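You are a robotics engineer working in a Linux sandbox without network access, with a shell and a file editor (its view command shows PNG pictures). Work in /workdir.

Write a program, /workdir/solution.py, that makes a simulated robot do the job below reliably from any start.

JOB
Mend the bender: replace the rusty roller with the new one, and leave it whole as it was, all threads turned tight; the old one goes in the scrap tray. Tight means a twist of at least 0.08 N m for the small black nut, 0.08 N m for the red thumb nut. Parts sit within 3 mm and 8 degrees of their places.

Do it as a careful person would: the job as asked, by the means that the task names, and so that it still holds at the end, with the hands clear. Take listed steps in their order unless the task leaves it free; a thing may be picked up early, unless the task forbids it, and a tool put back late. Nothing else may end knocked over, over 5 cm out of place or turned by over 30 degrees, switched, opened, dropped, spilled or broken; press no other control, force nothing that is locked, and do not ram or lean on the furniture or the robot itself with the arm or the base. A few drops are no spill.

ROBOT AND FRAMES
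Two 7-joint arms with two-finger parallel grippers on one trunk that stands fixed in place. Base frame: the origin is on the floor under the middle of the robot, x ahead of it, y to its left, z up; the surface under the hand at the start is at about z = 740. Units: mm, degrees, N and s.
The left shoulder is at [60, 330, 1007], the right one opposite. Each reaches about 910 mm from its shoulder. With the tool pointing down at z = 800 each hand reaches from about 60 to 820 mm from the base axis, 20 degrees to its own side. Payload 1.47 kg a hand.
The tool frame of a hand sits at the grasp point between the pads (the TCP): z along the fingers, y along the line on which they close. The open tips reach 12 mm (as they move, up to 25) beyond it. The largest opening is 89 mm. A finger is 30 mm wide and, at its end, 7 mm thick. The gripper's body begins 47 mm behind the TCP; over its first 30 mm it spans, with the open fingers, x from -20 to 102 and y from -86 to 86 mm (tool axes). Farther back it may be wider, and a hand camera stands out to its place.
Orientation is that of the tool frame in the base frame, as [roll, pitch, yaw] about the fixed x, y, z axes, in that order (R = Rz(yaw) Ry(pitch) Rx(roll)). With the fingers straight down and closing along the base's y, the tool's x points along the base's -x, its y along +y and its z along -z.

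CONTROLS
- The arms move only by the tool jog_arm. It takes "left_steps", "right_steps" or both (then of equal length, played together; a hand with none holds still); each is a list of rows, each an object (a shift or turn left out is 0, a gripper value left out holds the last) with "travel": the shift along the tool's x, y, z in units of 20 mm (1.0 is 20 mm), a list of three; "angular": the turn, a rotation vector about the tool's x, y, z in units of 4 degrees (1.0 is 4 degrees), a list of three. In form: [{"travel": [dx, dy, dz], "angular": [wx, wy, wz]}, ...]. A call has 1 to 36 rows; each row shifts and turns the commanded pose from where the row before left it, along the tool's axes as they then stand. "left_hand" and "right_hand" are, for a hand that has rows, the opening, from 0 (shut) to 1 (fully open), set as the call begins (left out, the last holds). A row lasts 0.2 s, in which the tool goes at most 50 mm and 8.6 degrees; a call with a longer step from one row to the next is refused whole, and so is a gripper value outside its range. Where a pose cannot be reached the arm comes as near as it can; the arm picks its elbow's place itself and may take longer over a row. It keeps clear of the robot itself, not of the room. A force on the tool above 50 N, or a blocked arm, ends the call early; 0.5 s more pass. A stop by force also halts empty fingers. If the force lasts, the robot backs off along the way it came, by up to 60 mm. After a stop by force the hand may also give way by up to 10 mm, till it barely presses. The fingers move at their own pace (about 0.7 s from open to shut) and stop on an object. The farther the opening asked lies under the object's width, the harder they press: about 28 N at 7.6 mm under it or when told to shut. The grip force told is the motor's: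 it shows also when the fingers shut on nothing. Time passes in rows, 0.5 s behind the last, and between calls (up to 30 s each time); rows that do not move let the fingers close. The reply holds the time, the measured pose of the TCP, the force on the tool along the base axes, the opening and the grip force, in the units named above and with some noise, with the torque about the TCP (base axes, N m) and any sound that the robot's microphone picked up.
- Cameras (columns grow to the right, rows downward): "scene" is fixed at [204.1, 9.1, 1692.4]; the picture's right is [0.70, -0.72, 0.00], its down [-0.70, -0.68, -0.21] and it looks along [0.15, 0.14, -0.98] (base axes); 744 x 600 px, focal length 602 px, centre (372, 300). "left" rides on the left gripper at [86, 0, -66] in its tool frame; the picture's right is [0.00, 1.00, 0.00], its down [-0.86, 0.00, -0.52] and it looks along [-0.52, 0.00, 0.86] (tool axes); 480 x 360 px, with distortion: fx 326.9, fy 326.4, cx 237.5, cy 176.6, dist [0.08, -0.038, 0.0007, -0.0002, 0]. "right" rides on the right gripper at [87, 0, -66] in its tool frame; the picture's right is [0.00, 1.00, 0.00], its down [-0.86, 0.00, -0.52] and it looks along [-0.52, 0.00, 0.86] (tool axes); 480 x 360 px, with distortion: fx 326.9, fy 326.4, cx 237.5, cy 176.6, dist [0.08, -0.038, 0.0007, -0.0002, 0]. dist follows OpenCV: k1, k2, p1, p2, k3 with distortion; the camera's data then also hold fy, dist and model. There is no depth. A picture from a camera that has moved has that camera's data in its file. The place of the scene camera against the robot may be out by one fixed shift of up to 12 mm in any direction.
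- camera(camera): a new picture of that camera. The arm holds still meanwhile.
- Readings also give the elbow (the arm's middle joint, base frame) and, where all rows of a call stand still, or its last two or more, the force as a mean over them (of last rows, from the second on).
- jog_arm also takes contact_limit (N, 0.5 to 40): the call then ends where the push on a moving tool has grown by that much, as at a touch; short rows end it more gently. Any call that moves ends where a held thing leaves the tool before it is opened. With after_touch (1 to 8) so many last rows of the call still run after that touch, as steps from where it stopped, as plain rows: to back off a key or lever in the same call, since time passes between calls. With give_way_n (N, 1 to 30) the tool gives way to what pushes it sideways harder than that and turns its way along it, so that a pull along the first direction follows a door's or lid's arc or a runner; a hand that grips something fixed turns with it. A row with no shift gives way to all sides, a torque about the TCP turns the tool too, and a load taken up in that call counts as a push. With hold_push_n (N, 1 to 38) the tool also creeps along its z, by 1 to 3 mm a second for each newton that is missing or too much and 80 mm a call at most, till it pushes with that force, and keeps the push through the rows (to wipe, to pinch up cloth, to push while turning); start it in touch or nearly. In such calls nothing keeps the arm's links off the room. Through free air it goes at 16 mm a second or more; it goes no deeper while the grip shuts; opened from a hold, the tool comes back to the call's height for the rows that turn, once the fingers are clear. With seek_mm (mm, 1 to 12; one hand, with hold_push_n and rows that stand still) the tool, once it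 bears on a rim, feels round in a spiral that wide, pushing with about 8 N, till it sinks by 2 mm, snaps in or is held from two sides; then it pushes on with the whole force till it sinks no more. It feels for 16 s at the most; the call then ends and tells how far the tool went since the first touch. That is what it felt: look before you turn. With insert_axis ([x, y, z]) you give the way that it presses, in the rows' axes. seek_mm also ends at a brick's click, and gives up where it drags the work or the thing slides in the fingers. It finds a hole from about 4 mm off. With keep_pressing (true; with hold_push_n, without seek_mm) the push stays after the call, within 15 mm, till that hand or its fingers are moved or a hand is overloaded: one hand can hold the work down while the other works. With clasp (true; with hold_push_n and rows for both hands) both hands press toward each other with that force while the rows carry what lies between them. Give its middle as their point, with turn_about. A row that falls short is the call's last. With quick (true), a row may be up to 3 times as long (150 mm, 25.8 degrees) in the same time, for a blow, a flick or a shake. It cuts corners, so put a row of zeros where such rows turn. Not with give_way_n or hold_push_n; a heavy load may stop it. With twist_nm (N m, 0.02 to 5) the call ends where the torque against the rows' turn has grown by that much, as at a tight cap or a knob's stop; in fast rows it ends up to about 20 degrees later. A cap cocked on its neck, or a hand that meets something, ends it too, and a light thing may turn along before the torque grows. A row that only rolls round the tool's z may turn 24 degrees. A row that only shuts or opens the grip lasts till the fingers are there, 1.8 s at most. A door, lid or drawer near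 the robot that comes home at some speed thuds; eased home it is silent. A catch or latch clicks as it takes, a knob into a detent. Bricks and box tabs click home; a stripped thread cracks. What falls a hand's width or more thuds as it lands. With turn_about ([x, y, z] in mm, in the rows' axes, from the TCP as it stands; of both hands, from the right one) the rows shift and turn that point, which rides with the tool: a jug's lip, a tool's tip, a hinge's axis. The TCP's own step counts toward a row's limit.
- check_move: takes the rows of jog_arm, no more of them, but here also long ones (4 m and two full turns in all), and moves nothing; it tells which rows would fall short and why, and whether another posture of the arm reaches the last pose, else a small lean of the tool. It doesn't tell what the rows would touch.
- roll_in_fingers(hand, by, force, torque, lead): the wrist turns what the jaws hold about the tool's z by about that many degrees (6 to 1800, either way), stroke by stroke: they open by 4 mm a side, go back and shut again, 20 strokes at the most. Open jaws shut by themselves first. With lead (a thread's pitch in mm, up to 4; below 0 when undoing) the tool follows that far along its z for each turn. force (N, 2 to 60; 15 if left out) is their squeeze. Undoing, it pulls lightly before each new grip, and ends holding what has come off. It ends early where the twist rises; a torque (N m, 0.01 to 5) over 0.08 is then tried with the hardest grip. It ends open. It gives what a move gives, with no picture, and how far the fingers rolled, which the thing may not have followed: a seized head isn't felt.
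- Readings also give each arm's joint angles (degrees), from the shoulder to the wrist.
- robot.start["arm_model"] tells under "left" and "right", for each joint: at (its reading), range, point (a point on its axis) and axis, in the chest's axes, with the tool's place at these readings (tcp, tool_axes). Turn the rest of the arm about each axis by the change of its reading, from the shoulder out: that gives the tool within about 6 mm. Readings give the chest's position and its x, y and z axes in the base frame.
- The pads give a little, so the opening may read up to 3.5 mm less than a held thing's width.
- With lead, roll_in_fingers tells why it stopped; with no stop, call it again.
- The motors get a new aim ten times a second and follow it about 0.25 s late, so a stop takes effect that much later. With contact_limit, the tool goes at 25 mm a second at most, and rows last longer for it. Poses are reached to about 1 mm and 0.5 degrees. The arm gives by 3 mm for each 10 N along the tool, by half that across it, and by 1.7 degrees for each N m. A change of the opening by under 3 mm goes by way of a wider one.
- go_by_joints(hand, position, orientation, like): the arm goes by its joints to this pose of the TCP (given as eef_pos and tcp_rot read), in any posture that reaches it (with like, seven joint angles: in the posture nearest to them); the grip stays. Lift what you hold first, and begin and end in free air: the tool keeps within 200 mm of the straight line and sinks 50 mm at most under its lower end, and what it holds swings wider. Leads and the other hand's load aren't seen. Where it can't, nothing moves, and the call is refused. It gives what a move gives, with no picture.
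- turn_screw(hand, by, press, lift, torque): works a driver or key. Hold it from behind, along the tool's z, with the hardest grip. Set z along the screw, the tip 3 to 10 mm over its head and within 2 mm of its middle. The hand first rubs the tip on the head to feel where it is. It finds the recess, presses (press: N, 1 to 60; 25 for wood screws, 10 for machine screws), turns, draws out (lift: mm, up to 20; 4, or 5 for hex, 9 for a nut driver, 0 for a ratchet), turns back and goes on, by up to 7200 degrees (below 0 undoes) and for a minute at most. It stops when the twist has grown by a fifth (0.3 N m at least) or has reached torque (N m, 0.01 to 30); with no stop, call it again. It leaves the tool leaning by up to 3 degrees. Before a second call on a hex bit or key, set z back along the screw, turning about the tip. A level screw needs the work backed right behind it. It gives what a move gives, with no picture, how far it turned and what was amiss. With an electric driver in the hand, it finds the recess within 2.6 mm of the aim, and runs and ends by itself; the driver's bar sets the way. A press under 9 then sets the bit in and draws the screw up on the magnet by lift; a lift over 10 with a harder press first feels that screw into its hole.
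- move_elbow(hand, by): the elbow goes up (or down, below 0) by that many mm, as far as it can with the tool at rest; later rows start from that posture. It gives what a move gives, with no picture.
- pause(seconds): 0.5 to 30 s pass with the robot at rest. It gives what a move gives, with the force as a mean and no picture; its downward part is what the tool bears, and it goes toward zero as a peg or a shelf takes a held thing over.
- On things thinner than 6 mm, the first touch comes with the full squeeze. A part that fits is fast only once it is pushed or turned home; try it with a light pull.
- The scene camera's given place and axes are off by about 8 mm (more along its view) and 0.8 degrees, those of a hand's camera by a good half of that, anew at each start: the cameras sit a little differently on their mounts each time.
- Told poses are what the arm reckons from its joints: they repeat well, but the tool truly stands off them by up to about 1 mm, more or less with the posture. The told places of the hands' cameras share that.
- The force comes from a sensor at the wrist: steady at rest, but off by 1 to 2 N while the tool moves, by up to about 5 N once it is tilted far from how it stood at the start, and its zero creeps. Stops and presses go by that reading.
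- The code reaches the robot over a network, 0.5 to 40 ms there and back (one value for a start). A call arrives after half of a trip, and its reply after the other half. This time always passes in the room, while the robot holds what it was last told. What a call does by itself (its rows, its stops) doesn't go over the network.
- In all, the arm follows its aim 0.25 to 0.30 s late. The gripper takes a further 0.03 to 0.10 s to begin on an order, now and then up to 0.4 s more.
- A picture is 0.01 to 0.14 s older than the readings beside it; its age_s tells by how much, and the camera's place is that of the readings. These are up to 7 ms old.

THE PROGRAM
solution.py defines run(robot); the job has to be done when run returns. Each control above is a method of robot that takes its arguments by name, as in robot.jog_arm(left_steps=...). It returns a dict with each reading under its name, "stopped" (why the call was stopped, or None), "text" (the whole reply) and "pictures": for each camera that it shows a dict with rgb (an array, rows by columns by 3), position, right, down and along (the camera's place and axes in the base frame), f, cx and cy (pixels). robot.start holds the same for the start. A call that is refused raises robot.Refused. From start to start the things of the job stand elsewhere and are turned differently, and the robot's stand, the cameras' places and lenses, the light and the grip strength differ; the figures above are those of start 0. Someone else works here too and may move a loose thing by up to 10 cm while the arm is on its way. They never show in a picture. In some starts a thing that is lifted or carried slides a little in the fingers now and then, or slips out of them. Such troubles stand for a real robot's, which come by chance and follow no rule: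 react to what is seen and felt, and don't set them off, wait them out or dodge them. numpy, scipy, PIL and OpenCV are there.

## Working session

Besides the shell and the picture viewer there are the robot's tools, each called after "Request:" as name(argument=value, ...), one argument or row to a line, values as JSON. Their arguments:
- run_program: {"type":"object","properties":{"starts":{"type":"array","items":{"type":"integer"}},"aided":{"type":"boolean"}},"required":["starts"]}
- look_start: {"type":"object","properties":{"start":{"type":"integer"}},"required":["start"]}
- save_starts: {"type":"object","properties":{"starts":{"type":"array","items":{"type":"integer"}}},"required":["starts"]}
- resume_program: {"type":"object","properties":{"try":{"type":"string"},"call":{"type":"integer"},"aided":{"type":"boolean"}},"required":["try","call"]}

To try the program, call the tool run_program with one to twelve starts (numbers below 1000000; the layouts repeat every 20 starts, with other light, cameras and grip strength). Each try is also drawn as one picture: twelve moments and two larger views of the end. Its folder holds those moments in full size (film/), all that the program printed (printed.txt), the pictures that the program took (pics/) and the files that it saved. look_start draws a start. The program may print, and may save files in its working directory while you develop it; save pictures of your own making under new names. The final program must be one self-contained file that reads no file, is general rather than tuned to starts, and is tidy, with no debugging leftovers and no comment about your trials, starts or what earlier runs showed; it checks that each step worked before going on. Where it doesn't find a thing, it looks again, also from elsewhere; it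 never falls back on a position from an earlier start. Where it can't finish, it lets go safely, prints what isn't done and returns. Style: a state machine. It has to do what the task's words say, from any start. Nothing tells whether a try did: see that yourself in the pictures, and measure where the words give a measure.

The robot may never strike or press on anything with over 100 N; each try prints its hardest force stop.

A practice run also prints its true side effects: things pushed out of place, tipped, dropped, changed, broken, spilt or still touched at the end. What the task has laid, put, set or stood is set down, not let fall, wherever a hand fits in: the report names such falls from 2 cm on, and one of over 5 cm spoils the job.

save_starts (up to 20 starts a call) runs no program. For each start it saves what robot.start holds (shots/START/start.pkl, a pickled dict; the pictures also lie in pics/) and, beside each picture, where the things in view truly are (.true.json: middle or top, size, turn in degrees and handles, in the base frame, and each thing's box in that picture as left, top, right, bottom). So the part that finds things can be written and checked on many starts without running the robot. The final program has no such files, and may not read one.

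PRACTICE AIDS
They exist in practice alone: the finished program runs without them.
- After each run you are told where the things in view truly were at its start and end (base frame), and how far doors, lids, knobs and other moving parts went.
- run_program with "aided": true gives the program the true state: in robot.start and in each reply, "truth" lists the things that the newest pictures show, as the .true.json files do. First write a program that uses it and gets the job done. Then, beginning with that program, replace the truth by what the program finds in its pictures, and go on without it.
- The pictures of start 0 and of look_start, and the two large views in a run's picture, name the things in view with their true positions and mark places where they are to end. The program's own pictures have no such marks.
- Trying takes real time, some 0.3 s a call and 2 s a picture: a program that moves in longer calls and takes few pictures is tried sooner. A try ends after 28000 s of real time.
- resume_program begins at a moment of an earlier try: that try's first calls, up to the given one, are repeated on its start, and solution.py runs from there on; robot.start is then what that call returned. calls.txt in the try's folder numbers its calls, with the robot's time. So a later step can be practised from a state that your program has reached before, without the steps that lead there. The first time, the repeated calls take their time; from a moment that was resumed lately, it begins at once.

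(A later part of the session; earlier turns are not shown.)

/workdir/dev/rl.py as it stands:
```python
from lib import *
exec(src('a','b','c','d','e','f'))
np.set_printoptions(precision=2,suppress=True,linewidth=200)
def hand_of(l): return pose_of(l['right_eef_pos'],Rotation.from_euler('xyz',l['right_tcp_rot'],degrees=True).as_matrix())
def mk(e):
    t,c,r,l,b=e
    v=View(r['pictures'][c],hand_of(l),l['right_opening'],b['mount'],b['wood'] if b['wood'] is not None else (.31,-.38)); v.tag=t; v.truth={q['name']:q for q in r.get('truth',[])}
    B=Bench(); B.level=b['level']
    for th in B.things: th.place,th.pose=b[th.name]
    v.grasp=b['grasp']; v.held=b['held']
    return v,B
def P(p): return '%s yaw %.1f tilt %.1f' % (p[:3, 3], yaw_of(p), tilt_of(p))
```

```bash
cd /workdir && cat dev/show.py; python3 dev/show.py 030_start22 49 50 54 58; grep -n "seen_in_hand" runs/030_start22/out.txt | head -12
```

```text
# show.py run idx... : pictures with believed things drawn
from rl import *
import sys
L=load('runs/'+sys.argv[1]); ims=[]
for i in map(int,sys.argv[2:]):
    e=L[i]; im=np.ascontiguousarray(np.asarray(e[2]['pictures'][e[1]]['rgb'],np.uint8))
    ims.append(cv2.resize(im,(720,540)))
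while len(ims)%2: ims.append(ims[0]*0)
cv2.imwrite('v/sheet.png',np.vstack([np.hstack(ims[k:k+2]) for k in range(0,len(ims),2)])[...,::-1])
61:      seen_in_hand red thumb nut [ 0.01 -0.74 27.1 ] (was [-0.35 -0.   27.1 ]) q 0.76
98:      seen_in_hand white spacer [-0.14 -0.45 27.2 ] (was [-0.09 -0.   27.2 ]) q 0.53
128:      seen_in_hand crank [19.65 -0.68 26.2 ] (was [20.51 -0.   26.2 ]) q 0.50
155:      seen_in_hand rusty roller [-0.03 -0.55 52.3 ] (was [ 0.07 -0.   52.3 ]) q 0.46
192:      seen_in_hand rusty roller [ 7.68 -0.36 17.28] (was [ 7.99 -0.   17.48]) q 0.37
234:      seen_in_hand rusty roller [-0.3  -0.35 52.6 ] (was [ 0.15  0.   52.6 ]) q 0.73
280:      seen_in_hand new roller [-0.16 -0.37 52.3 ] (was [ 0.21  0.   52.3 ]) q 0.71
291:      seen_in_hand new roller [-0.1  -0.47 52.3 ] (was [-0.16 -0.37 52.3 ]) q 0.82
313:      seen_in_hand crank [20.33 -0.27 27.4 ] (was [20.42 -0.   27.4 ]) q 0.51
324:      seen_in_hand crank [19.81 -0.26 27.4 ] (was [20.33 -0.27 27.4 ]) q 0.55
347:      seen_in_hand white spacer [-6.06  0.87 27.08] (was [-0.34  0.   27.1 ]) q 0.00
375:      seen_in_hand white spacer [-3.22 -1.89 27.59] (was [ 0.05  0.   27.6 ]) q 0.00
```

View /workdir/v/sheet.png

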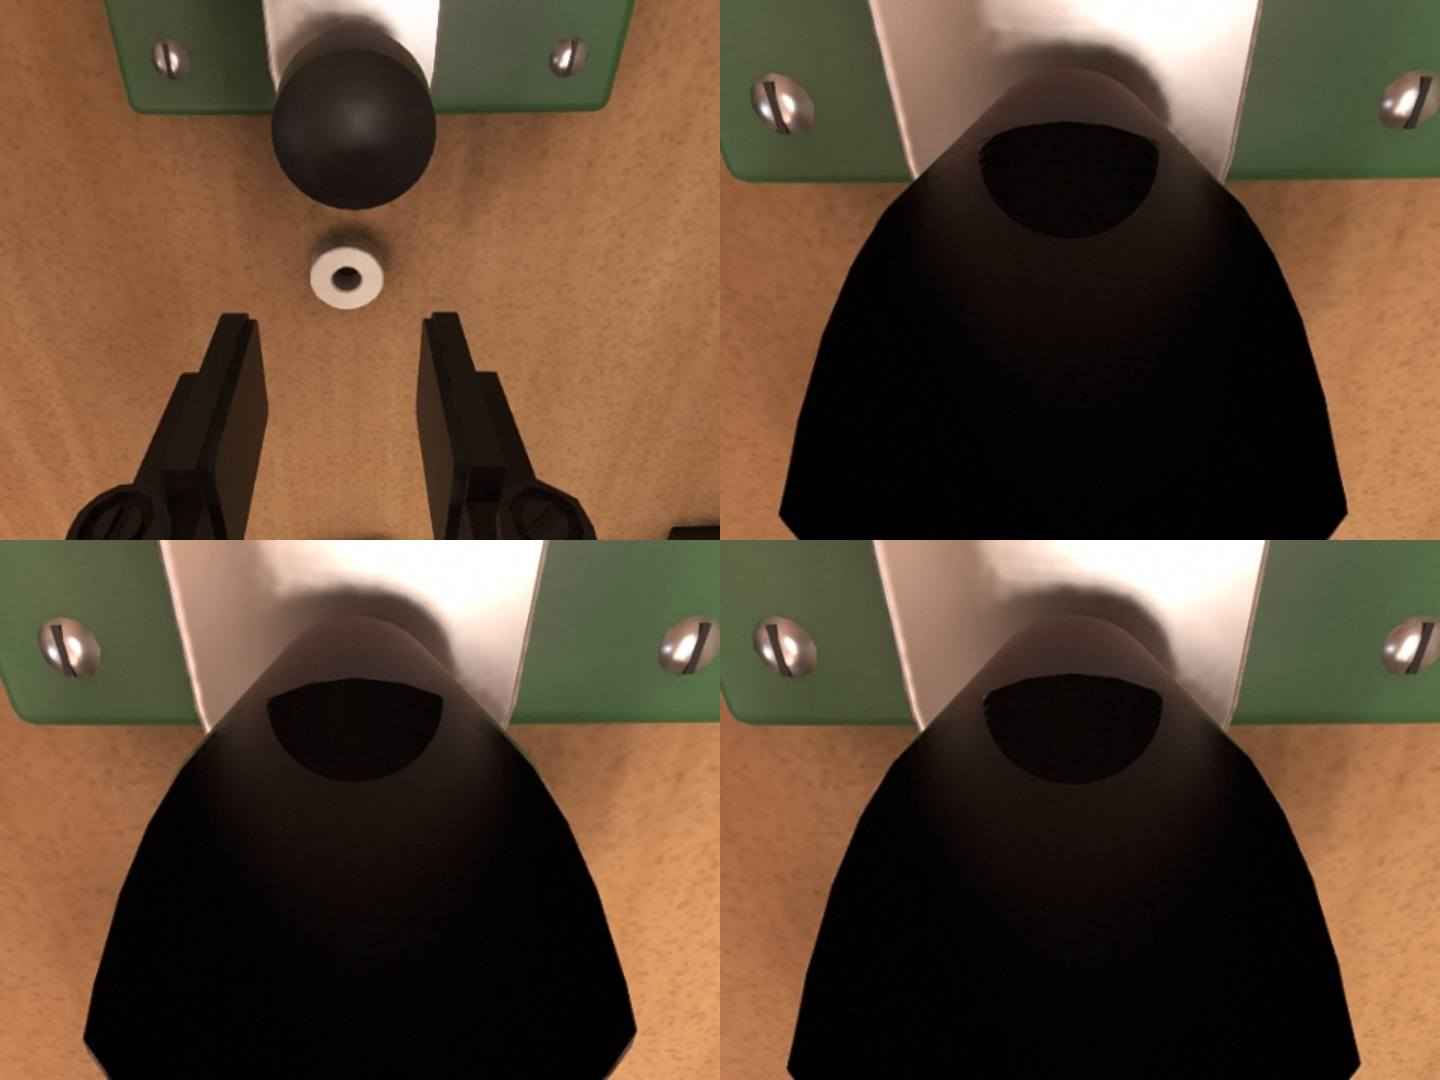

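```bash
cd /workdir && cat src/c_view.py src/d_fit.py
```

```text
# ---------------------------------------------------------------- seeing

SIGHT_STEPS = np.geomspace(0.8, 110.0, 26)
FINGER_HULLS = np.array([[[16, -0.5, 1], [16, 8, 1], [16, -0.5, -45], [16, 11, -45]],
                         [[16, 2, -16], [16, 15, -16], [20, 4, -70], [20, 32, -70]]])


def tip_reach(opening):
    """How far the fingertips stand beyond the TCP."""
    return float(np.interp(opening, [0, 20, 40, 60, 75, 89], [24.2, 25.0, 23.7, 20.8, 17.0, 11.8]))


def hues(rgb):
    """Redness, blueness and lightness of a picture, on a scale of logarithms."""
    level = np.log(cv2.GaussianBlur(np.asarray(rgb, np.float32), (0, 0), 1) + 8)
    return np.stack([level[..., 0] - level[..., 1], level[..., 2] - level[..., 1], level.mean(-1)], -1)


def wood_hue(rgb):
    """The commonest warm hue in a picture from above the table."""
    pairs = hues(rgb)[..., :2].reshape(-1, 2)
    counts, reds, blues = np.histogram2d(*pairs.T, bins=40, range=[(0.05, 0.85), (-0.9, -0.1)])
    i, j = np.unravel_index(ndimage.gaussian_filter(counts, 1).argmax(), counts.shape)
    return np.array([reds[i:i + 2].mean(), blues[j:j + 2].mean()])


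class View:
    """One picture of the hand camera. Its mount, a pose in the camera's axes, corrects the told place."""

    def __init__(self, picture, hand, opening, mount, wood):
        self.rgb = np.asarray(picture['rgb'], np.float32)
        self.smooth = cv2.GaussianBlur(self.rgb, (0, 0), 0.6)
        axes = np.c_[picture['right'], picture['down'], picture['along']]
        self.told = pose_of(picture['position'], Rotation.from_matrix(axes).as_matrix())
        self.focus = np.array([picture['f'], picture.get('fy', picture['f'])])
        self.centre = np.array([picture['cx'], picture['cy']])
        self.lens = np.array(picture.get('dist', np.zeros(5)), float)
        self.hand, self.mount = hand, mount
        self.clear = np.zeros(self.rgb.shape[:2], np.uint8)
        self.clear[4:-4, 4:-4] = 1
        for side in (-1, 1):
            for hull in FINGER_HULLS:
                corners = (hull + [0, opening / 2, tip_reach(opening)]) * [1, side, 1]
                corners = self.project(carry(hand, np.vstack([corners, corners * [-1, 1, 1]])))
                cv2.fillConvexPoly(self.clear, cv2.convexHull(corners.round().astype(np.int32)), 0)
        self.masks = self.colours(wood)

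    @property
    def camera(self):
        return self.told @ self.mount

    def project(self, points, camera=None):
        camera = self.camera if camera is None else camera
        local = (points - camera[:3, 3]) @ camera[:3, :3]
        x, y = np.moveaxis(np.clip(local[..., :2] / np.maximum(local[..., 2:], 1), -1.2, 1.2), -1, 0)
        k1, k2, p1, p2, k3 = self.lens
        rr = x * x + y * y
        bulge = 1 + rr * (k1 + rr * (k2 + rr * k3))
        u = x * bulge + 2 * p1 * x * y + p2 * (rr + 2 * x * x)
        v = y * bulge + 2 * p2 * x * y + p1 * (rr + 2 * y * y)
        return np.stack([u, v], -1) * self.focus + self.centre

    def sample(self, image, pixels):
        pixels = np.asarray(pixels, np.float32)
        return cv2.remap(image, pixels[..., 0], pixels[..., 1], cv2.INTER_LINEAR,
                         borderMode=cv2.BORDER_REPLICATE)

    def colours(self, wood):
        """Masks by colour, judged against the hue of the table's wood."""
        redness, blueness, light = np.moveaxis(hues(self.rgb), -1, 0)
        redness, blueness = redness - wood[0], blueness - wood[1]
        woody = (redness > -0.12) & (redness < 0.16) & (blueness > -0.14) & (blueness < 0.1)
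        light = light - np.median(light[woody] if woody.sum() > 500 else light)
        lit = light > -1.35
        masks = {'bare': woody & (light > -0.65),
                 'green': (redness < -0.27) & (blueness < 0.17) & (blueness > -0.3) & lit,
                 'yellow': blueness < -0.33,
                 'red': (redness > 0.33) & (blueness > 0.06),
                 'rust': (redness > 0.15) & (redness < 0.5) & (np.abs(blueness) < 0.14) & (light < -0.2),
                 'pale': (redness < 0.03) & (redness > -0.45) & (blueness > 0.13) & (blueness < 0.55) & lit}
        return {name: (mask * self.clear).astype(np.float32) for name, mask in masks.items()}

    def shows(self, pixels):
        height, width = self.clear.shape
        u, v = np.moveaxis(pixels.round().astype(int), -1, 0)
        return self.clear[np.clip(v, 0, height - 1), np.clip(u, 0, width - 1)] > 0


def hidden(points, eye, bodies):
    """Which points the bodies, pairs of blocks and pose, hide from the eye."""
    sight = eye - points
    sight /= np.linalg.norm(sight, axis=1, keepdims=True)
    trail = points[:, None] + sight[:, None] * SIGHT_STEPS[:, None]
    covered = np.zeros(len(points), bool)
    for blocks, pose in bodies:
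        local = carry(np.linalg.inv(pose), trail)
        for block in blocks:
            if not block.hole:
                covered |= (block.distance(local) < -0.25).any(1)
    return covered


def outline_in(view, blocks, pose, others=()):
    """The edge points of a body that a view shows: in the body's axes, as pixels, and their normals."""
    eye = view.camera[:3, 3]
    edges = [block.edges(carry(np.linalg.inv(pose), eye)) for block in blocks]
    local, ways = (np.vstack(part) for part in zip(*edges))
    points = carry(pose, local)
    pixels = view.project(points)
    along = view.project(carry(pose, local + 0.1 * ways)) - pixels
    keep = view.shows(pixels)
    keep[keep] = ~hidden(points[keep], eye, [(blocks, pose), *others])
    along = along[keep] / np.maximum(np.linalg.norm(along[keep], axis=1, keepdims=True), 1e-9)
    return local[keep], pixels[keep], along[:, ::-1] * [1, -1]


def edges_near(view, pixels, normals, reach):
    """Along each normal, the offset in pixels of the best edge within reach, and its strength."""
    offsets = np.arange(-reach - 1, reach + 1.01, 0.5)
    across = pixels[:, None] + normals[:, None] * offsets[:, None]
    sideways = (normals[:, ::-1] * [1, -1])[:, None]
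    profile = sum(view.sample(view.smooth, across + side * sideways) for side in (-1.2, 0, 1.2)) / 3
    slope = np.linalg.norm(profile[:, 2:] - profile[:, :-2], axis=2)
    slope *= 8 / np.sqrt(profile.mean((1, 2))[:, None] + 4)
    left, here, right = slope[:, :-2], slope[:, 1:-1], slope[:, 2:]
    offsets = offsets[2:-2]
    merit = np.sqrt(here) * ((here >= left) & (here > right)) / (1 + (offsets / reach) ** 2)
    rows, best = np.arange(len(pixels)), merit.argmax(1)
    a, b, c = left[rows, best], here[rows, best], right[rows, best]
    offset = offsets[best] + np.clip(0.25 * (c - a) / np.maximum(2 * b - a - c, 1e-6), -0.5, 0.5)
    return offset, b * (merit[rows, best] > 0)


MOUNT_SLACK = np.array([5.0, 5.0, 5.0, 0.4, 0.4, 0.4])
ARM_SLACK = 0.35
CLEAR_EDGE = 7.0


def fit(views, blocks, pose, slack, others=(), reaches=(4, 2.5, 1.5), calibrate=False):
    """Move a body till its outline lies on the edges in the views.

    slack tells how far it may plausibly be off along and about its own axes, 0 holding it fast.
    With calibrate the camera's mount is solved for too, and set in the views.
    Returns the pose and the share of the outline that lies on an edge.
    """
    count = len(views)
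    spread = np.r_[slack, MOUNT_SLACK * calibrate, np.full(3 * count, ARM_SLACK * (count > 1))]
    free = np.flatnonzero(spread)
    state = np.zeros(len(spread))
    state[6:12] = np.r_[views[0].mount[:3, 3],
                        Rotation.from_matrix(views[0].mount[:3, :3]).as_rotvec(degrees=True)]

    def placed(state, index):
        return shifted(nudged(pose, state[:6]), state[12 + 3 * index:15 + 3 * index])

    def misses(state, index, local, targets, normals):
        camera = views[index].told @ nudged(np.eye(4), state[6:12])
        pixels = views[index].project(carry(placed(state, index), local), camera)
        return ((pixels - targets) * normals).sum(1)

    hits = []
    for reach in reaches:
        matches = []
        for index, view in enumerate(views):
            local, pixels, normals = outline_in(view, blocks, placed(state, index), others)
            if len(local):
                offset, strength = edges_near(view, pixels, normals, reach)
                matches.append(((index, local, pixels + normals * offset[:, None], normals), strength))
        for _ in range(3):
            stiffness = np.diag(spread[free] ** -2.0)
            pull = -stiffness @ state[free]
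            hits = []
            for match, strength in matches:
                miss = misses(state, *match)
                slopes = np.zeros((len(miss), len(free)))
                for column, entry in enumerate(free):
                    if entry < 12 or (entry - 12) // 3 == match[0]:
                        moved = state + 0.01 * (np.arange(len(state)) == entry)
                        slopes[:, column] = (misses(moved, *match) - miss) / 0.01
                weight = np.minimum(strength / 20, 1) ** 2 / (1 + (3 * miss / reach) ** 2)
                stiffness += slopes.T @ (slopes * weight[:, None])
                pull -= slopes.T @ (miss * weight)
                hits.extend((np.abs(miss) < 0.8) & (strength > CLEAR_EDGE))
            state[free] += np.linalg.solve(stiffness, pull)
        if calibrate:
            for view in views:
                view.mount = nudged(np.eye(4), state[6:12])
    return nudged(pose, state[:6]), float(np.sum(hits)) / max(len(hits), 30)


def best_shift(view, pixels, normals, radius):
    """The shift in pixels that lays an outline best on the picture's edges, and how well it then lies."""
    if len(pixels) < 12:
        return np.zeros(2), 0.0
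    every = max(1, len(pixels) // 160)
    pixels, normals = pixels[::every], normals[::every]
    steps = np.arange(-radius, radius + 1.0)
    shifts = np.stack(np.meshgrid(steps, steps), -1).reshape(-1, 2)
    at = pixels + shifts[:, None]
    before, after = view.sample(view.smooth, at - normals), view.sample(view.smooth, at + normals)
    slope = np.linalg.norm(after - before, axis=2) * 8 / np.sqrt((before + after).mean(2) / 2 + 4)
    merit = (slope / (slope + 25)).mean(1)
    return shifts[merit.argmax()], float(merit.max())


def slide_onto_edges(view, blocks, pose, leeway, others=()):
    """Slide a body sideways, by up to leeway, to where it fits best. Returns the pose and its merit."""
    local, pixels, normals = outline_in(view, blocks, pose, others)
    if len(local) < 12:
        return pose, 0.0
    middle = carry(pose, local.mean(0))
    scale = (view.project(middle + np.eye(3)[:2]) - view.project(middle)).T
    radius = int(np.clip(leeway * np.linalg.norm(scale, 2), 1, 22))
    shift, merit = best_shift(view, pixels, normals, radius)
    return shifted(pose, np.r_[np.linalg.lstsq(scale, shift, rcond=None)[0], 0]), merit


def calibrated(views, blocks, pose, others):
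    """Fit a body and the camera's mount to views from several sides, starting from a rough pose."""
    slid = [slide_onto_edges(view, blocks, pose, 14, others)[0] for view in views]
    system = np.vstack([np.c_[np.eye(2), -view.camera[:2, :2]] for view in views])
    shifts = np.linalg.lstsq(system, np.concatenate([(each - pose)[:2, 3] for each in slid]), rcond=None)[0]
    for view in views:
        view.mount = nudged(view.mount, [*shifts[2:], 0, 0, 0, 0])
    return fit(views, blocks, shifted(pose, [*shifts[:2], 0]), [5, 5, 0, 0, 0, 3], others,
               (8, 6, 4, 3, 2, 1.5), calibrate=True)


def colour_share(view, colour, thing, pose, others=()):
    """How much of the top of a thing's lowest block shows in that colour."""
    block = thing.blocks[0]
    ring = block.outline - block.normals * min(3.0, block.corner / 3 + 2)
    points = carry(pose, np.c_[ring, np.full(len(ring), block.high)])
    pixels = view.project(points)
    keep = view.shows(pixels) & ~hidden(points, view.camera[:3, 3], others)
    if keep.sum() < 6:
        return 0.0
    return float(view.sample(view.masks[colour], pixels[keep][None]).mean())


def silhouette(view, bodies):
    mask = np.zeros(view.clear.shape, np.uint8)
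    for blocks, pose in bodies:
        for block in blocks:
            pixels = view.project(carry(pose, block.rims()))
            cv2.fillConvexPoly(mask, cv2.convexHull(pixels.round().astype(np.int32)), 1)
    return mask


def ground_share(view, thing, pose, others):
    """How much of the picture close round a thing shows wood or known things; round a print it is little."""
    away = cv2.distanceTransform(1 - silhouette(view, [(thing.blocks, pose)]), cv2.DIST_L2, 3)
    band = (away > 4) & (away < 12) & (view.clear > 0)
    return float(np.maximum(view.masks['bare'], silhouette(view, others))[band].mean()) if band.any() else 0.0


def credibility(views, thing, pose, others):
    """From 0 to 1: how well the colours on and round an outline suit the thing."""
    colour = np.mean([colour_share(view, thing.colour, thing, pose, others) for view in views])
    ground = np.mean([ground_share(view, thing, pose, others) for view in views])
    return min(1.0, colour / 0.6) * min(1.0, ground / 0.55)


def settle(view, thing, pose, leeway, turns=(0,), others=()):
    """Fit a thing that stands near pose, trying the given turns about its middle. Returns pose and score."""
    def spun(pose, angle):
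        return pose @ upright(*thing.middle, angle) @ pose_of(-thing.middle)

    if thing.period == 90 and len(thing.blocks) > 1:
        pose, _ = slide_onto_edges(view, thing.blocks[:2] + thing.blocks[3:], pose, leeway, others)
        pose, _ = fit([view], thing.blocks[:2] + thing.blocks[3:], pose, [3, 3, 0, 0, 0, 0],
                      [(thing.blocks[2:3], pose), *others], (2.5, 1.5))
        options = [spun(pose, angle) for angle in range(-45, 45, 3)]
        pose = max(options, key=lambda option: best_shift(
            view, *outline_in(view, thing.blocks[2:3], option, others)[1:], 0)[1])
    else:
        options = [slide_onto_edges(view, thing.blocks, spun(pose, angle), leeway, others) for angle in turns]
        pose = max(options, key=lambda option: option[1])[0]
    pose, share = fit([view], thing.blocks, pose, [3, 3, 0, 0, 0, 4 * bool(thing.period)], others, (2.5, 1.5, 1.5))
    return pose, share * credibility([view], thing, pose, others)


class Ground:
    """A level square of the room as a grid, onto which pictures are laid."""

    def __init__(self, middle, half, cell):
        steps = np.arange(-half, half + cell / 2, cell)
        self.points = np.stack(np.meshgrid(middle[0] + steps, middle[1] + steps, indexing='ij'), -1)
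        self.cell = cell

    def lay(self, view, level, image):
        pixels = view.project(np.dstack([self.points, np.full(self.points.shape[:2], level)]))
        return view.sample(image, pixels) * view.shows(pixels)

    def at(self, grid, points):
        index = np.round((np.asarray(points)[..., :2] - self.points[0, 0]) / self.cell).astype(int)
        index = np.clip(index, 0, len(grid) - 1)
        return grid[index[..., 0], index[..., 1]]

    def distance_to(self, mask):
        return ndimage.distance_transform_edt(~mask) * self.cell if mask.any() else np.full(mask.shape, 1e3)

    def large_patches(self, mask, size):
        """The convex hulls of those patches of a mask that are longer than size."""
        hulls = np.zeros(mask.shape, np.uint8)
        for contour in cv2.findContours(mask.astype(np.uint8), cv2.RETR_EXTERNAL, cv2.CHAIN_APPROX_SIMPLE)[0]:
            sides = np.array(cv2.minAreaRect(contour)[1]) * self.cell
            if sides.max() > size and sides.min() > size / 3:
                cv2.fillConvexPoly(hulls, cv2.convexHull(contour), 1)
        return hulls > 0


def likely_places(view, thing, level, near, within, count=5):
    """Upright poses at which a patch of the thing's colour and size shows, the likeliest first."""
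    block = thing.blocks[0]
    size = block.core.max() + block.corner
    ground = Ground(near, within + size + 10, max(1.5, size / 20, within / 200))
    patch = ground.lay(view, level + block.high, view.masks[thing.colour])
    steps = np.arange(-math.ceil(1.5 * size / ground.cell + 8), 0) * ground.cell
    steps = np.r_[steps, 0, -steps[::-1]]
    around = np.stack(np.meshgrid(steps, steps, [block.high / 2], indexing='ij'), -1)[:, :, 0]
    yaws = np.arange(0, 180, 10) if block.core.max() > 0 else [0]
    merits = []
    for yaw in yaws:
        beyond = block.beside(around @ turn('z', yaw) + np.r_[block.middle, 0])
        inner, outer = beyond < 0, (beyond > 4) & (beyond < 12)
        merits.append(cv2.filter2D(patch, -1, inner / inner.sum() - outer / outer.sum(),
                                   borderType=cv2.BORDER_CONSTANT))
    merit, which = np.max(merits, 0), np.argmax(merits, 0)
    merit[np.linalg.norm(ground.points - near[:2], axis=2) > within] = 0
    poses = []
    while len(poses) < count and merit.max() > 0.22:
        cell = np.unravel_index(merit.argmax(), merit.shape)
        at = ground.points[cell]
        poses.append(upright(*at, level, yaws[which[cell]]) @ pose_of(np.r_[-block.middle, 0]))
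        merit[np.linalg.norm(ground.points - at, axis=2) < size] = 0
    return poses


def sightings(view, thing, level, near, within, others=()):
    """Poses of a thing standing at that level, with their scores, the best first."""
    turns = [0]
    if thing.blocks[0].core.max() > 0:
        turns = [side + angle for side in range(0, int(thing.period), 180) for angle in (-6, -3, 0, 3, 6)]
    found = [settle(view, thing, pose, 7, turns, others)
             for pose in likely_places(view, thing, level, near, within)]
    return sorted(found, key=lambda sighting: -sighting[1])


def meeting_point(eyes, marks):
    """The point nearest to the lines of sight from the eyes through the marks."""
    sights = [(mark - eye) / np.linalg.norm(mark - eye) for eye, mark in zip(eyes, marks)]
    across = [np.eye(3) - np.outer(sight, sight) for sight in sights]
    return np.linalg.lstsq(np.vstack(across), np.concatenate([a @ eye for a, eye in zip(across, eyes)]), rcond=None)[0]


def tumbled(views, thing, near, others):
    """The pose and score of a thing that lies any way up about an upright pose, from views from two sides."""
    long = thing.blocks[0].core.max() > 0
    blocks = thing.blocks[:2] + thing.blocks[3:]
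    tilts = [(0, 0), *itertools.product((14, 28), range(0, 360, 45))]
    ways = yaw_of(near) + np.arange(0, 360, 180 if long else 20)
    tilts += itertools.product({45, 90, thing.side_tilt}, ways)
    spins = (0, 8, -8, 180, 188, 172) if long else [0]
    eyes, options = [view.camera[:3, 3] for view in views], []
    for (tilt, way), spin, rise in itertools.product(tilts, spins, (0, 14)):
        rotation = Rotation.from_rotvec(tilt * heading(way), degrees=True).as_matrix() @ near[:3, :3] @ turn('z', spin)
        pose = pose_of(carry(near, thing.middle), rotation) @ pose_of(-thing.middle)
        pose = raised(pose, near[2, 3] + rise - carry(pose, thing.skin)[:, 2].min())
        marks = [carry(slide_onto_edges(view, blocks, pose, 14, others)[0], thing.middle) for view in views]
        pose = shifted(pose, meeting_point(eyes, marks) - carry(pose, thing.middle))
        options.append((sum(best_shift(view, *outline_in(view, blocks, pose, others)[1:], 2)[1]
                            * colour_share(view, thing.colour, thing, pose, others) for view in views), pose))
    found = []
    for _, pose in sorted(options, key=lambda option: -option[0])[:6]:
        pose, share = fit(views, blocks, pose, [3, 3, 3, 8, 8, 6 * long], others, (4, 3, 2, 1.5))
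        found.append((pose, share * credibility(views, thing, pose, others)))
    return max(found, key=lambda sighting: sighting[1])
```

```bash
cd /workdir && cat src/b_shapes.py src/f_bench.py
```

```text
# ---------------------------------------------------------------- shapes

ASKEW = 9.0             # least tilt of a part that does not count as upright
TOPPLED = 60.0          # least tilt from which it does not fall back on its foot


class Block:
    """An upright prism with rounded corners, open at the top if it has a wall.

    A hole only adds its rims to a shape's edges.
    """

    def __init__(self, half_x, half_y, corner, low, high, x=0.0, y=0.0, hole=False, wall=0.0):
        self.core = np.array([half_x - corner, half_y - corner])
        self.middle, self.corner = np.array([x, y], float), corner
        self.low, self.high, self.hole, self.wall = low, high, hole, wall
        spacing = float(np.clip((half_x + half_y) / 12, 1.0, 4.0))
        count = max(2, round(math.pi / 2 * corner / spacing))
        points, normals = [], []
        for side, sign in enumerate([(1, 1), (-1, 1), (-1, -1), (1, -1)]):
            outward, along = heading(90 * side)[:2], heading(90 * side + 90)[:2]
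            half = self.core[(side + 1) % 2]
            for at in np.linspace(-half, half, round(2 * half / spacing) + 2)[1:-1]:
                points.append(outward * (self.core[side % 2] + corner) + along * at)
                normals.append(outward)
            for angle in 90 * (side + (np.arange(count) + 0.5) / count):
                points.append(self.core * sign + corner * heading(angle)[:2])
                normals.append(heading(angle)[:2])
        self.outline, self.normals = np.array(points) + self.middle, np.array(normals)
        self.levels = np.linspace(low, high, max(1, round((high - low) / spacing)) + 2)[1:-1]

    def beside(self, points):
        """Signed distance of points from the block's outline, as seen from above."""
        q = np.abs(points[..., :2] - self.middle) - self.core
        return np.linalg.norm(np.maximum(q, 0), axis=-1) + np.minimum(q.max(-1), 0) - self.corner

    def distance(self, points):
        """Signed distance of points from the block's skin."""
        side, below = self.beside(points), self.low - points[..., 2]
        solid = np.maximum(side, np.maximum(below, points[..., 2] - self.high))
        return np.maximum(solid, np.minimum(-side, -below) - self.wall) if self.wall else solid

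    def rims(self, every=1):
        outline = self.outline[::every]
        return np.vstack([np.c_[outline, np.full(len(outline), z)] for z in (self.low, self.high)])

    def lifted(self, rise):
        halves = self.core + self.corner
        return Block(*halves, self.corner, self.low + rise, self.high + rise, *self.middle, self.hole)

    def edges(self, eye):
        """Points on the rims and on the two contour lines seen from eye, with their tangents."""
        tangents = np.c_[-self.normals[:, 1], self.normals[:, 0], np.zeros(len(self.normals))]
        points = [np.c_[self.outline, np.full(len(self.outline), z)] for z in {self.low, self.high}]
        ways = [tangents] * len(points)
        facing = ((eye[:2] - self.outline) * self.normals).sum(1)
        for i in np.flatnonzero(facing * np.roll(facing, -1) < 0) if not self.hole else []:
            j = (i + 1) % len(facing)
            share = facing[i] / (facing[i] - facing[j])
            at = self.outline[i] * (1 - share) + self.outline[j] * share
            points.append(np.c_[np.tile(at, (len(self.levels), 1)), self.levels])
            ways.append(np.tile([0.0, 0.0, 1.0], (len(self.levels), 1)))
        return np.vstack(points), np.vstack(ways)


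def disc(radius, low, high, x=0.0, y=0.0, hole=False):
    return Block(radius, radius, radius, low, high, x, y, hole)


@dataclass
class Hold:
    """Where the fingertips go on a part, along its x and over its foot, and its width there."""
    along: float
    over: float
    width: float


@dataclass(eq=False)
class Thing:
    """A thing of the job. Its own axes have their origin in its foot, on the axis of its hole."""
    name: str
    colour: str
    blocks: list
    period: float = 0.0        # it looks the same after a turn by this much; 0 if it is round
    holds: tuple = ()          # how it is held; the last one serves when it has toppled
    seat: float = 0.0          # height of its foot over the table when it is home on the post
    side_tilt: float = 90.0    # its tilt when it lies on its side
    place: str = 'lost'        # post, hand, loose, tray or lost
    pose: np.ndarray = None
    toppled: bool = False

    @property
    def hold(self):
        return self.holds[-1 if self.toppled else 0]

    @property
    def width(self):
        return self.hold.width

    @property
    def body(self):
        return self.blocks, self.pose

    @property
    def is_askew(self):
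        return tilt_of(self.pose) > ASKEW

    @property
    def height(self):
        return max(block.high for block in self.blocks)

    @property
    def flip(self):
        """The half turn, in its own axes, that puts its top where its foot was."""
        return pose_of([0, 0, self.height], turn('x', 180))

    @property
    def skin(self):
        """Points on its rims, in its own axes."""
        return np.vstack([block.rims(3) for block in self.blocks if not block.hole])

    @property
    def middle(self):
        """The middle of its lowest block, in its own axes."""
        return np.r_[self.blocks[0].middle, self.blocks[0].high / 2]


PLATE_TOP = 20.0
POST_TOP = 79.0
THREAD_START, PITCH = 73.2, 1.0
TRAY_FLOOR = 4.0
GUIDES = [(22.95, -32.95), (22.95, 32.95)]
GUIDE_NUT_FOOT, GUIDE_NUT_TOP = 34.5, 43.3


def make_bender():
    blocks = [Block(52.6, 83.5, 3, 0, PLATE_TOP, 3.5)]
    for x, y in GUIDES:
        blocks += [disc(15.7, 20.3, 33.9, x, y), disc(7.6, GUIDE_NUT_FOOT, GUIDE_NUT_TOP, x, y),
                   disc(2.2, 42.8, 42.8, x, y, hole=True)]
    blocks += [disc(3.9, PLATE_TOP, 66), disc(2.7, 66, POST_TOP)]
    return Thing('bender', 'green', blocks, period=360)


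def make_tray():
    return Thing('scrap tray', 'yellow', [Block(55, 55, 8, 0, 28, wall=3.5)], period=90)


def make_roller(name, colour):
    blocks = [disc(19.55, 0, 13.8), disc(11.85, 13.8, 26.2), Block(6.9, 6.9, 0.3, 26.2, 35.6),
              disc(4.15, 0, 35.6, hole=True)]
    holds = Hold(0, 28.0, 14.0), Hold(0, -8.0, 39.1)
    return Thing(name, colour, blocks, period=90, holds=holds, seat=20.0, side_tilt=120)


def make_crank():
    blocks = [Block(48.3, 12.7, 12.6, 0, 10, 34.7), disc(8.8, 10, 38, 69.7),
              Block(7.45, 7.45, 0.3, 0, 10, hole=True)]
    holds = Hold(20, 2.0, 25.8), Hold(69.7, 16.0, 17.6)
    return Thing('crank', 'pale', blocks, period=360, holds=holds, seat=46.3, side_tilt=98)


def make_spacer():
    blocks = [disc(10.7, 0.4, 9.6), disc(4.25, 0.4, 9.6, hole=True)]
    return Thing('white spacer', 'pale', blocks, holds=(Hold(0, 2.5, 21.5),), seat=56.7)


def make_nut():
    blocks = [disc(13.4, 0, 12.8), disc(3.2, 0, 12.8, hole=True)]
    return Thing('red thumb nut', 'red', blocks, holds=(Hold(0, 2.5, 27.3),), seat=67.1)



# ---------------------------------------------------------------- the bench

TABLE_LEVEL = 740.0
LEAFLET_RISE = 2.76
LEAFLET_HEIGHT = 265.0


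class Bench:
    """What is known of the table and of the things on it."""

    def __init__(self):
        self.level = TABLE_LEVEL
        self.bender, self.tray = make_bender(), make_tray()
        self.rusty, self.new = make_roller('rusty roller', 'rust'), make_roller('new roller', 'pale')
        self.crank, self.spacer, self.nut = make_crank(), make_spacer(), make_nut()
        self.things = [self.bender, self.tray, self.rusty, self.new, self.crank, self.spacer, self.nut]
        self.goal = [self.new, self.crank, self.spacer, self.nut]
        self.stack = []
        self.crank_yaw = 0.0
        self.ground = Ground((500, 0), 640, 4.0)
        self.bare = np.zeros(self.ground.points.shape[:2], bool)
        self.to_leaflet = np.full(self.bare.shape, 1e3)

    @property
    def post(self):
        return self.bender.pose[:3, 3]

    def on_post(self, part, yaw, height=None):
        return upright(*self.post[:2], self.level + (part.seat if height is None else height), yaw)

    def is_low(self, part):
        return part.pose[2, 3] - self.level - part.seat < 3.5 or part is self.nut

    def is_home(self, part):
        in_line = not part.period or abs(wrap(yaw_of(part.pose) - self.crank_yaw, part.period)) < 6
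        return in_line and self.is_low(part) and not part.is_askew

    def note(self, thing, pose):
        """Enter a lost thing where it was found. The thumb nut looks alike from both sides, so it keeps its face."""
        if gap(pose[:3, 3], self.post) < 8:
            thing.place = 'post'
            self.stack.append(thing)
        else:
            thing.place = 'tray' if all(self.is_over(self.tray, at) for at in carry(pose, thing.skin)) else 'loose'
            if thing is self.nut and pose[:3, 2] @ thing.pose[:3, 2] < 0:
                pose = pose @ thing.flip
        thing.pose, thing.toppled = pose, tilt_of(pose) > TOPPLED

    def lies_on_bender(self, thing):
        return thing.place == 'loose' and self.is_over(self.bender, carry(thing.pose, thing.middle))

    def lose(self, thing):
        """Stop trusting where a thing is; what lies in the tray goes with the tray."""
        for other in self.things:
            if other is thing or thing is self.tray and other.place == 'tray':
                other.place = 'lost'
        self.stack = [part for part in self.stack if part is not thing]

    def loose_near(self, thing):
        """The loose parts close to a thing, the nearest first."""
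        def distance(part):
            return gap(carry(part.pose, part.middle), carry(thing.pose, thing.middle))

        loose = [part for part in self.things if part.place == 'loose' and part.holds and part is not thing]
        return sorted((part for part in loose if distance(part) < 120), key=distance)

    def is_over(self, thing, point):
        return thing.place != 'lost' and thing.blocks[0].beside(carry(np.linalg.inv(thing.pose), point)) < 0

    def level_at(self, point):
        """The height of what a loose part rests on there."""
        if self.is_over(self.bender, point):
            return self.level + PLATE_TOP
        return self.level + TRAY_FLOOR if self.is_over(self.tray, point) else self.level

    def landing(self, part, pose):
        """Where a part comes to stand that is let go at a pose."""
        middle = carry(pose, part.middle)
        return upright(*middle[:2], self.level_at(middle), yaw_of(pose)) @ pose_of(-part.middle * [1, 1, 0])

    def move_bender(self, pose):
        for part in self.stack:
            part.pose = shifted(part.pose, pose[:3, 3] - self.post)
        self.bender.pose = pose

    def bodies(self, *but):
        return [thing.body for thing in self.things if thing.place != 'lost' and thing not in but]

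    def notice_moves(self, view):
        """A loose thing is lost when bare wood shows in its place."""
        for thing in self.things:
            if thing.place == 'loose' and colour_share(view, 'bare', thing, thing.pose, self.bodies(thing)) > 0.7:
                self.lose(thing)

    def sightings(self, view, thing):
        """Poses, with their scores, at which a thing seems to stand on the table, in the tray or on the plate."""
        areas = [(self.level, view.camera[:3, 3], 330), (self.level + PLATE_TOP, self.post, 100)]
        for level, near, within in areas[:1] if thing is self.tray else areas:
            for pose, score in sightings(view, thing, level, near, within, self.bodies()):
                middle = carry(pose, thing.middle)
                rise = self.level_at(middle) - level
                if abs(rise) < 6 and self.clearance(middle[None], self.tray) > 3:
                    yield raised(pose, rise), score

    def chart(self, views):
        """Note where the views show bare wood, and where the leaflet stands."""
        bare, pale = (np.max([self.ground.lay(view, self.level, view.masks[colour]) for view in views], 0) > 0.5
                      for colour in ('bare', 'pale'))
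        self.bare = ndimage.binary_opening(ndimage.binary_closing(bare))
        behind = self.ground.points[..., 0] > self.post[0] + 70
        leaflet = self.ground.large_patches(ndimage.binary_closing(pale & behind & ~self.bare, iterations=2), 200)
        self.to_leaflet = np.where(leaflet, -np.cumsum(leaflet, 0) * self.ground.cell,
                                   self.ground.distance_to(leaflet))

    def clearance(self, points, *but):
        """How near points come to the leaflet and to the known things."""
        height = points[..., 2] - self.level
        nearest = np.maximum(self.ground.at(self.to_leaflet, points) + height / LEAFLET_RISE,
                             height - LEAFLET_HEIGHT).min()
        for blocks, pose in self.bodies(*but):
            local = carry(np.linalg.inv(pose), points)
            nearest = min(nearest, *(block.distance(local).min() for block in blocks if not block.hole))
        return nearest

    def shows_bare(self, view, pose, part):
        """Whether a view shows nothing but wood where a part is to stand."""
        points = self.ground.points.reshape(-1, 2)
        points = np.c_[points, np.full(len(points), self.level)]
        points = points[np.linalg.norm(points - pose[:3, 3], axis=1) < 120]
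        points = points[part.blocks[0].beside(carry(np.linalg.inv(pose), points)) < 12]
        pixels = view.project(points)
        keep = view.shows(pixels) & ~hidden(points, view.camera[:3, 3], self.bodies())
        return keep.sum() < 10 or view.sample(view.masks['bare'], pixels[keep][None]).mean() > 0.6

    def strike_out(self, points):
        for point in points:
            self.bare &= np.linalg.norm(self.ground.points - point[:2], axis=2) > 15

    def free_places(self, part, shoulder):
        """Poses on bare wood where a part can wait: near the bender, well in reach and far from the edge first."""
        room = self.ground.distance_to(~self.bare)
        inland = self.ground.distance_to(~self.ground.large_patches(self.bare, 300))
        away = np.linalg.norm(self.ground.points - self.post[:2], axis=2)
        stretch = np.linalg.norm(self.ground.points - shoulder[:2], axis=2)
        cost = away - np.minimum(room, 60) + 1.5 * np.maximum(120 - inland, 0) + np.maximum(stretch - 620, 0)
        cost[(room < 36) | (away > 300)] = np.inf
        cells = sorted(zip(*np.nonzero(np.isfinite(cost[::3, ::3]))), key=lambda cell: cost[::3, ::3][cell])
        for cell in cells:
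            for yaw in self.crank_yaw + np.array([0, 45, -45, 90]):
                pose = upright(*self.ground.points[::3, ::3][cell], self.level, yaw) @ upright(-part.hold.along, 0, 0)
                if self.ground.at(room, carry(pose, part.skin)).min() > 15:
                    yield pose
```

```bash
cd /workdir && cat src/a_head.py src/e_hand.py; cat dev/build.sh
```

```text
"""Mend the fret wire bender: swap the rusty roller for the new one and build it up again.

The right arm does the work and its hand camera does the looking; the left arm is parked.
Lengths are in mm, angles in degrees, poses are 4 x 4 matrices in the base frame.
"""
import contextlib
import itertools
import math
from dataclasses import dataclass, replace

import cv2
import numpy as np
from scipy import ndimage
from scipy.spatial.transform import Rotation


# ---------------------------------------------------------------- geometry

def turn(axis, angle):
    return Rotation.from_euler(axis, angle, degrees=True).as_matrix()


def pose_of(place, rotation=np.eye(3)):
    pose = np.eye(4)
    pose[:3, :3], pose[:3, 3] = rotation, place
    return pose


def upright(x, y, z, yaw=0.0):
    return pose_of([x, y, z], turn('z', yaw))


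def carry(pose, points):
    return np.asarray(points, float) @ pose[:3, :3].T + pose[:3, 3]


def nudged(pose, step):
    """The pose shifted by step[:3] and turned by step[3:], both in its own axes."""
    return pose @ pose_of(step[:3], Rotation.from_rotvec(step[3:], degrees=True).as_matrix())


def shifted(pose, shift):
    return pose_of(pose[:3, 3] + shift, pose[:3, :3])


def raised(pose, rise):
    return shifted(pose, [0, 0, rise])


def yaw_of(pose):
    return math.degrees(math.atan2(pose[1, 0], pose[0, 0]))


def tilt_of(pose):
    return math.degrees(math.acos(np.clip(pose[2, 2], -1, 1)))


def wrap(angle, period=360.0):
    return (angle + period / 2) % period - period / 2


def heading(angle):
    return np.array([math.cos(math.radians(angle)), math.sin(math.radians(angle)), 0.0])


def hand_axes(yaw, lean=0.0):
    """Fingers down; at yaw 0 the camera is on the robot's side, and lean tips them towards it."""
    return turn('z', yaw) @ np.diag([-1.0, 1.0, -1.0]) @ turn('y', lean)


def unlikeness(a, b):
    """How far two poses are apart, a degree counting about as much as a millimetre."""
    return np.abs(a - b)[:3].max(0) @ [30, 30, 30, 1]


def gap(a, b):
    """Level distance between two points."""
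    return math.hypot(a[0] - b[0], a[1] - b[1])



# ---------------------------------------------------------------- moving

FULL_OPENING = 88.8
ROW_TURN = 7.5
WRIST_MIDDLE, WRIST_RANGE = -162.0, 148.0
EASY_POSTURE = np.array([35.0, -8.0, 10.0, 102.0, 0.0, 85.0, -20.0])
CAMERA_PLACE, CAMERA_WAY = np.array([86.0, 0.0, -66.0]), np.array([-0.5165, 0.0, 0.8562])
CAMERA_DOWN = 31.0


class Setback(Exception):
    """A step did not work; the job goes on from what is then seen and felt."""


def stance_of(pose, yaw_near):
    """A hand's pose as x, y, z, a yaw near the given one, and its swing away from straight down."""
    down = pose[:3, 2]
    axis = np.cross([0, 0, -1], down)
    swing = axis * math.atan2(np.linalg.norm(axis), -down[2]) / max(np.linalg.norm(axis), 1e-9)
    level = Rotation.from_rotvec(-swing).as_matrix() @ pose[:3, :3]
    yaw = yaw_near + wrap(yaw_of(level) + 180 - yaw_near)
    return np.r_[pose[:3, 3], yaw, np.degrees(level.T @ swing)[:2]]


def pose_at(stance):
    return nudged(pose_of(stance[:3], hand_axes(stance[3])), [0, 0, 0, *stance[4:], 0])


def between(start, end, shift, angle):
    """Poses from one stance to another, at most shift and angle apart, the first left out."""
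    count = max(np.linalg.norm((end - start)[:3]) / shift, np.linalg.norm((end - start)[3:]) / angle)
    return [pose_at(stance) for stance in np.linspace(start, end, max(1, math.ceil(count)) + 1)[1:]]


def rows_along(poses):
    steps = [np.linalg.inv(before) @ after for before, after in zip(poses, poses[1:])]
    return [{'travel': (step[:3, 3] / 20).tolist(),
             'angular': (Rotation.from_matrix(step[:3, :3]).as_rotvec(degrees=True) / 4).tolist()}
            for step in steps]


def camera_aimed_at(point, distance, yaw, lean=0.0):
    axes = hand_axes(yaw, lean)
    return pose_of(point - axes @ (CAMERA_PLACE + distance * CAMERA_WAY), axes)


def grip_of(part, pose, spin=0.0, lean=0.0):
    """The pose of the hand on a part at that pose. A leaning hand holds it by the lower corner of the pads."""
    axes, side = hand_axes(0, lean), math.copysign(1, lean)
    corner = np.array([side * np.interp(abs(lean), [0, 7, 15, 30, 60, 90, 115], [15, 4, 6, 4, -4, -4, -13]), 0, 0])
    tips = corner + 15 * side * axes[:, 0]
    tool = pose_of(tips - axes[:, 2] * tip_reach(part.width), axes)
    return pose @ upright(part.hold.along, 0, part.hold.over, spin) @ tool


def hand_skin(opening):
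    """Points on the fingers, their links, the palm, the camera and the wrist, in the tool's axes."""
    finger = np.array([(0, 0), (7, 0), (0, -14), (15, -14), (0, -30), (16, -30)]) + [opening / 2, tip_reach(opening)]
    link = np.linspace(finger[-1] - [0, 14], [56 + opening / 3, -34 - opening / 2], 5)
    points = [(x, side * y, z) for x in np.linspace(-16.5, 16.5, 7) for y, z in [*finger, *link] for side in (-1, 1)]
    points += [(x, y, -44) for x in np.linspace(-26, 26, 5) for y in np.linspace(-54, 54, 9)]
    points += [(x, y, -64) for x in np.linspace(70, 114, 5) for y in np.linspace(-20, 20, 4)]
    points += [(*(60 * heading(angle)[:2]), z) for angle in range(0, 360, 30) for z in (-110, -150, -190)]
    return np.array(points)


class Hand:
    """One arm with its gripper. It keeps the last readings and the pose it was last sent to."""

    def __init__(self, robot, side):
        self.robot, self.side = robot, side
        self.reply = robot.start
        self.model = robot.start['arm_model'][side]
        self.shoulder = np.add(robot.start['chest position'], self.model['point'][0])
        self.aim = self.pose

    def read(self, name):
        return self.reply[f'{self.side}_{name}']

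    @property
    def pose(self):
        return pose_of(self.read('eef_pos'), Rotation.from_euler('xyz', self.read('tcp_rot'), degrees=True).as_matrix())

    @property
    def opening(self):
        return self.read('opening')

    @property
    def stance(self):
        return stance_of(self.aim, self.bearing(self.aim[:3, 3]) + WRIST_MIDDLE - self.read('joint angles')[6])

    @property
    def is_wound_up(self):
        """Whether the shoulder or the wrist has swung round to where the arm cannot move freely."""
        joints = np.array(self.read('joint angles'))
        return np.abs(joints[[0, 2, 4]]).max() > 100 or abs(joints[1]) > 85 or joints[5] < 5

    def bearing(self, point):
        return math.degrees(math.atan2(point[1] - self.shoulder[1], point[0] - self.shoulder[0]))

    def stance_for(self, pose):
        return stance_of(pose, self.bearing(pose[:3, 3]) + WRIST_MIDDLE)

    def wrist_allows(self, pose):
        return abs(self.stance_for(pose)[3] - self.bearing(pose[:3, 3]) - WRIST_MIDDLE) < WRIST_RANGE

    def reaches(self, pose, spare=12.0):
        """Whether the arm gets to a pose, with some reach to spare."""
        farther = shifted(pose, spare * heading(self.bearing(pose[:3, 3])))
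        rows = rows_along([self.aim, *between(self.stance, self.stance_for(farther), 150, 40)])
        return self.wrist_allows(pose) and 'short' not in self.robot.check_move(**{f'{self.side}_steps': rows})['text']

    def holds(self, part):
        return self.read('finger_force') > 5 and -3.5 < self.opening - part.width < 2.5

    def use(self, control, **arguments):
        """Call one of the controls that move the arm by themselves. Returns why it stopped, or ''."""
        self.reply = getattr(self.robot, control)(hand=self.side, **arguments)
        self.aim = self.pose
        return self.reply['stopped'] or ''

    def jog(self, rows, opening=None, **options):
        if opening is not None:
            options[f'{self.side}_hand'] = min(opening / FULL_OPENING, 1.0)
        self.reply = self.robot.jog_arm(**{f'{self.side}_steps': rows}, **options)
        return self.reply['stopped'] or ''

    def grip(self, opening):
        self.jog([{}], opening)

    def move(self, goal, shift=40.0, angle=ROW_TURN, rest=0, **options):
        """Go straight to a pose or a stance, in rows of that size. Returns why it stopped short, or ''."""
        end = self.stance_for(goal) if goal.ndim == 2 else goal
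        poses = between(self.stance, end, shift, angle)
        rows = rows_along([self.aim, *poses]) + [{}] * rest
        for first in range(0, len(rows), 36):
            stopped = self.jog(rows[first:first + 36], **options)
            if stopped:
                self.aim = self.pose
                return stopped
        miss = self.pose[:3, 3] - end[:3]
        if {'give_way_n', 'hold_push_n'} & set(options):
            self.aim = self.pose
        elif np.linalg.norm(miss) > 4 or np.abs(self.pose - poses[-1])[:3, :3].max() > 0.06:
            self.aim = self.pose
            return 'the arm fell short'
        else:
            self.aim = shifted(poses[-1], 0.3 * miss)
        return ''

    def go(self, goal, **options):
        """A move that is meant to meet nothing."""
        stopped = self.move(goal, **options)
        if stopped:
            raise Setback(stopped.split(';')[0])

    def pose_with(self, joints):
        """The pose of the tool at these joint angles."""
        pose = pose_of(self.reply['chest position'], np.transpose(self.reply['chest axes']))
        for axis, point, angle in zip(self.model['axis'], self.model['point'], joints - self.model['at']):
            rotation = Rotation.from_rotvec(np.multiply(axis, angle), degrees=True).as_matrix()
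            pose = pose @ pose_of(point - rotation @ point, rotation)
        return pose @ pose_of(self.model['tcp'], np.transpose(self.model['tool_axes']))

    def go_by_joints(self, joints):
        pose = self.pose_with(joints)
        self.use('go_by_joints', position=pose[:3, 3].tolist(), like=joints.tolist(),
                 orientation=Rotation.from_matrix(pose[:3, :3]).as_euler('xyz', degrees=True).tolist())

    def take_posture(self, joints):
        """Go to these joint angles, by way of the halfway posture if there is no direct way."""
        try:
            self.go_by_joints(joints)
        except self.robot.Refused:
            self.go_by_joints((joints + self.read('joint angles')) / 2)
            self.go_by_joints(joints)
        if gap(self.pose[:3, 3], self.pose_with(joints)[:3, 3]) > 30:
            raise Setback(f'the {self.side} arm did not get to its posture')

    def rise_to(self, height, **options):
        """Go straight up to a height, if the hand is below it. Returns why it stopped short, or ''."""
        rise = height - self.aim[2, 3]
        return self.move(raised(self.aim, rise), **options) if rise > 0 else ''
cd /workdir; cat src/*.py > solution.py; [ "$1" = final ] || cat dev/wrap.py >> solution.py; [ "$1" = inject -o "$1" = topple ] && cat dev/$1.py >> solution.py; python3 -c "import solution" && rm -f out.txt; wc -l solution.py
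```

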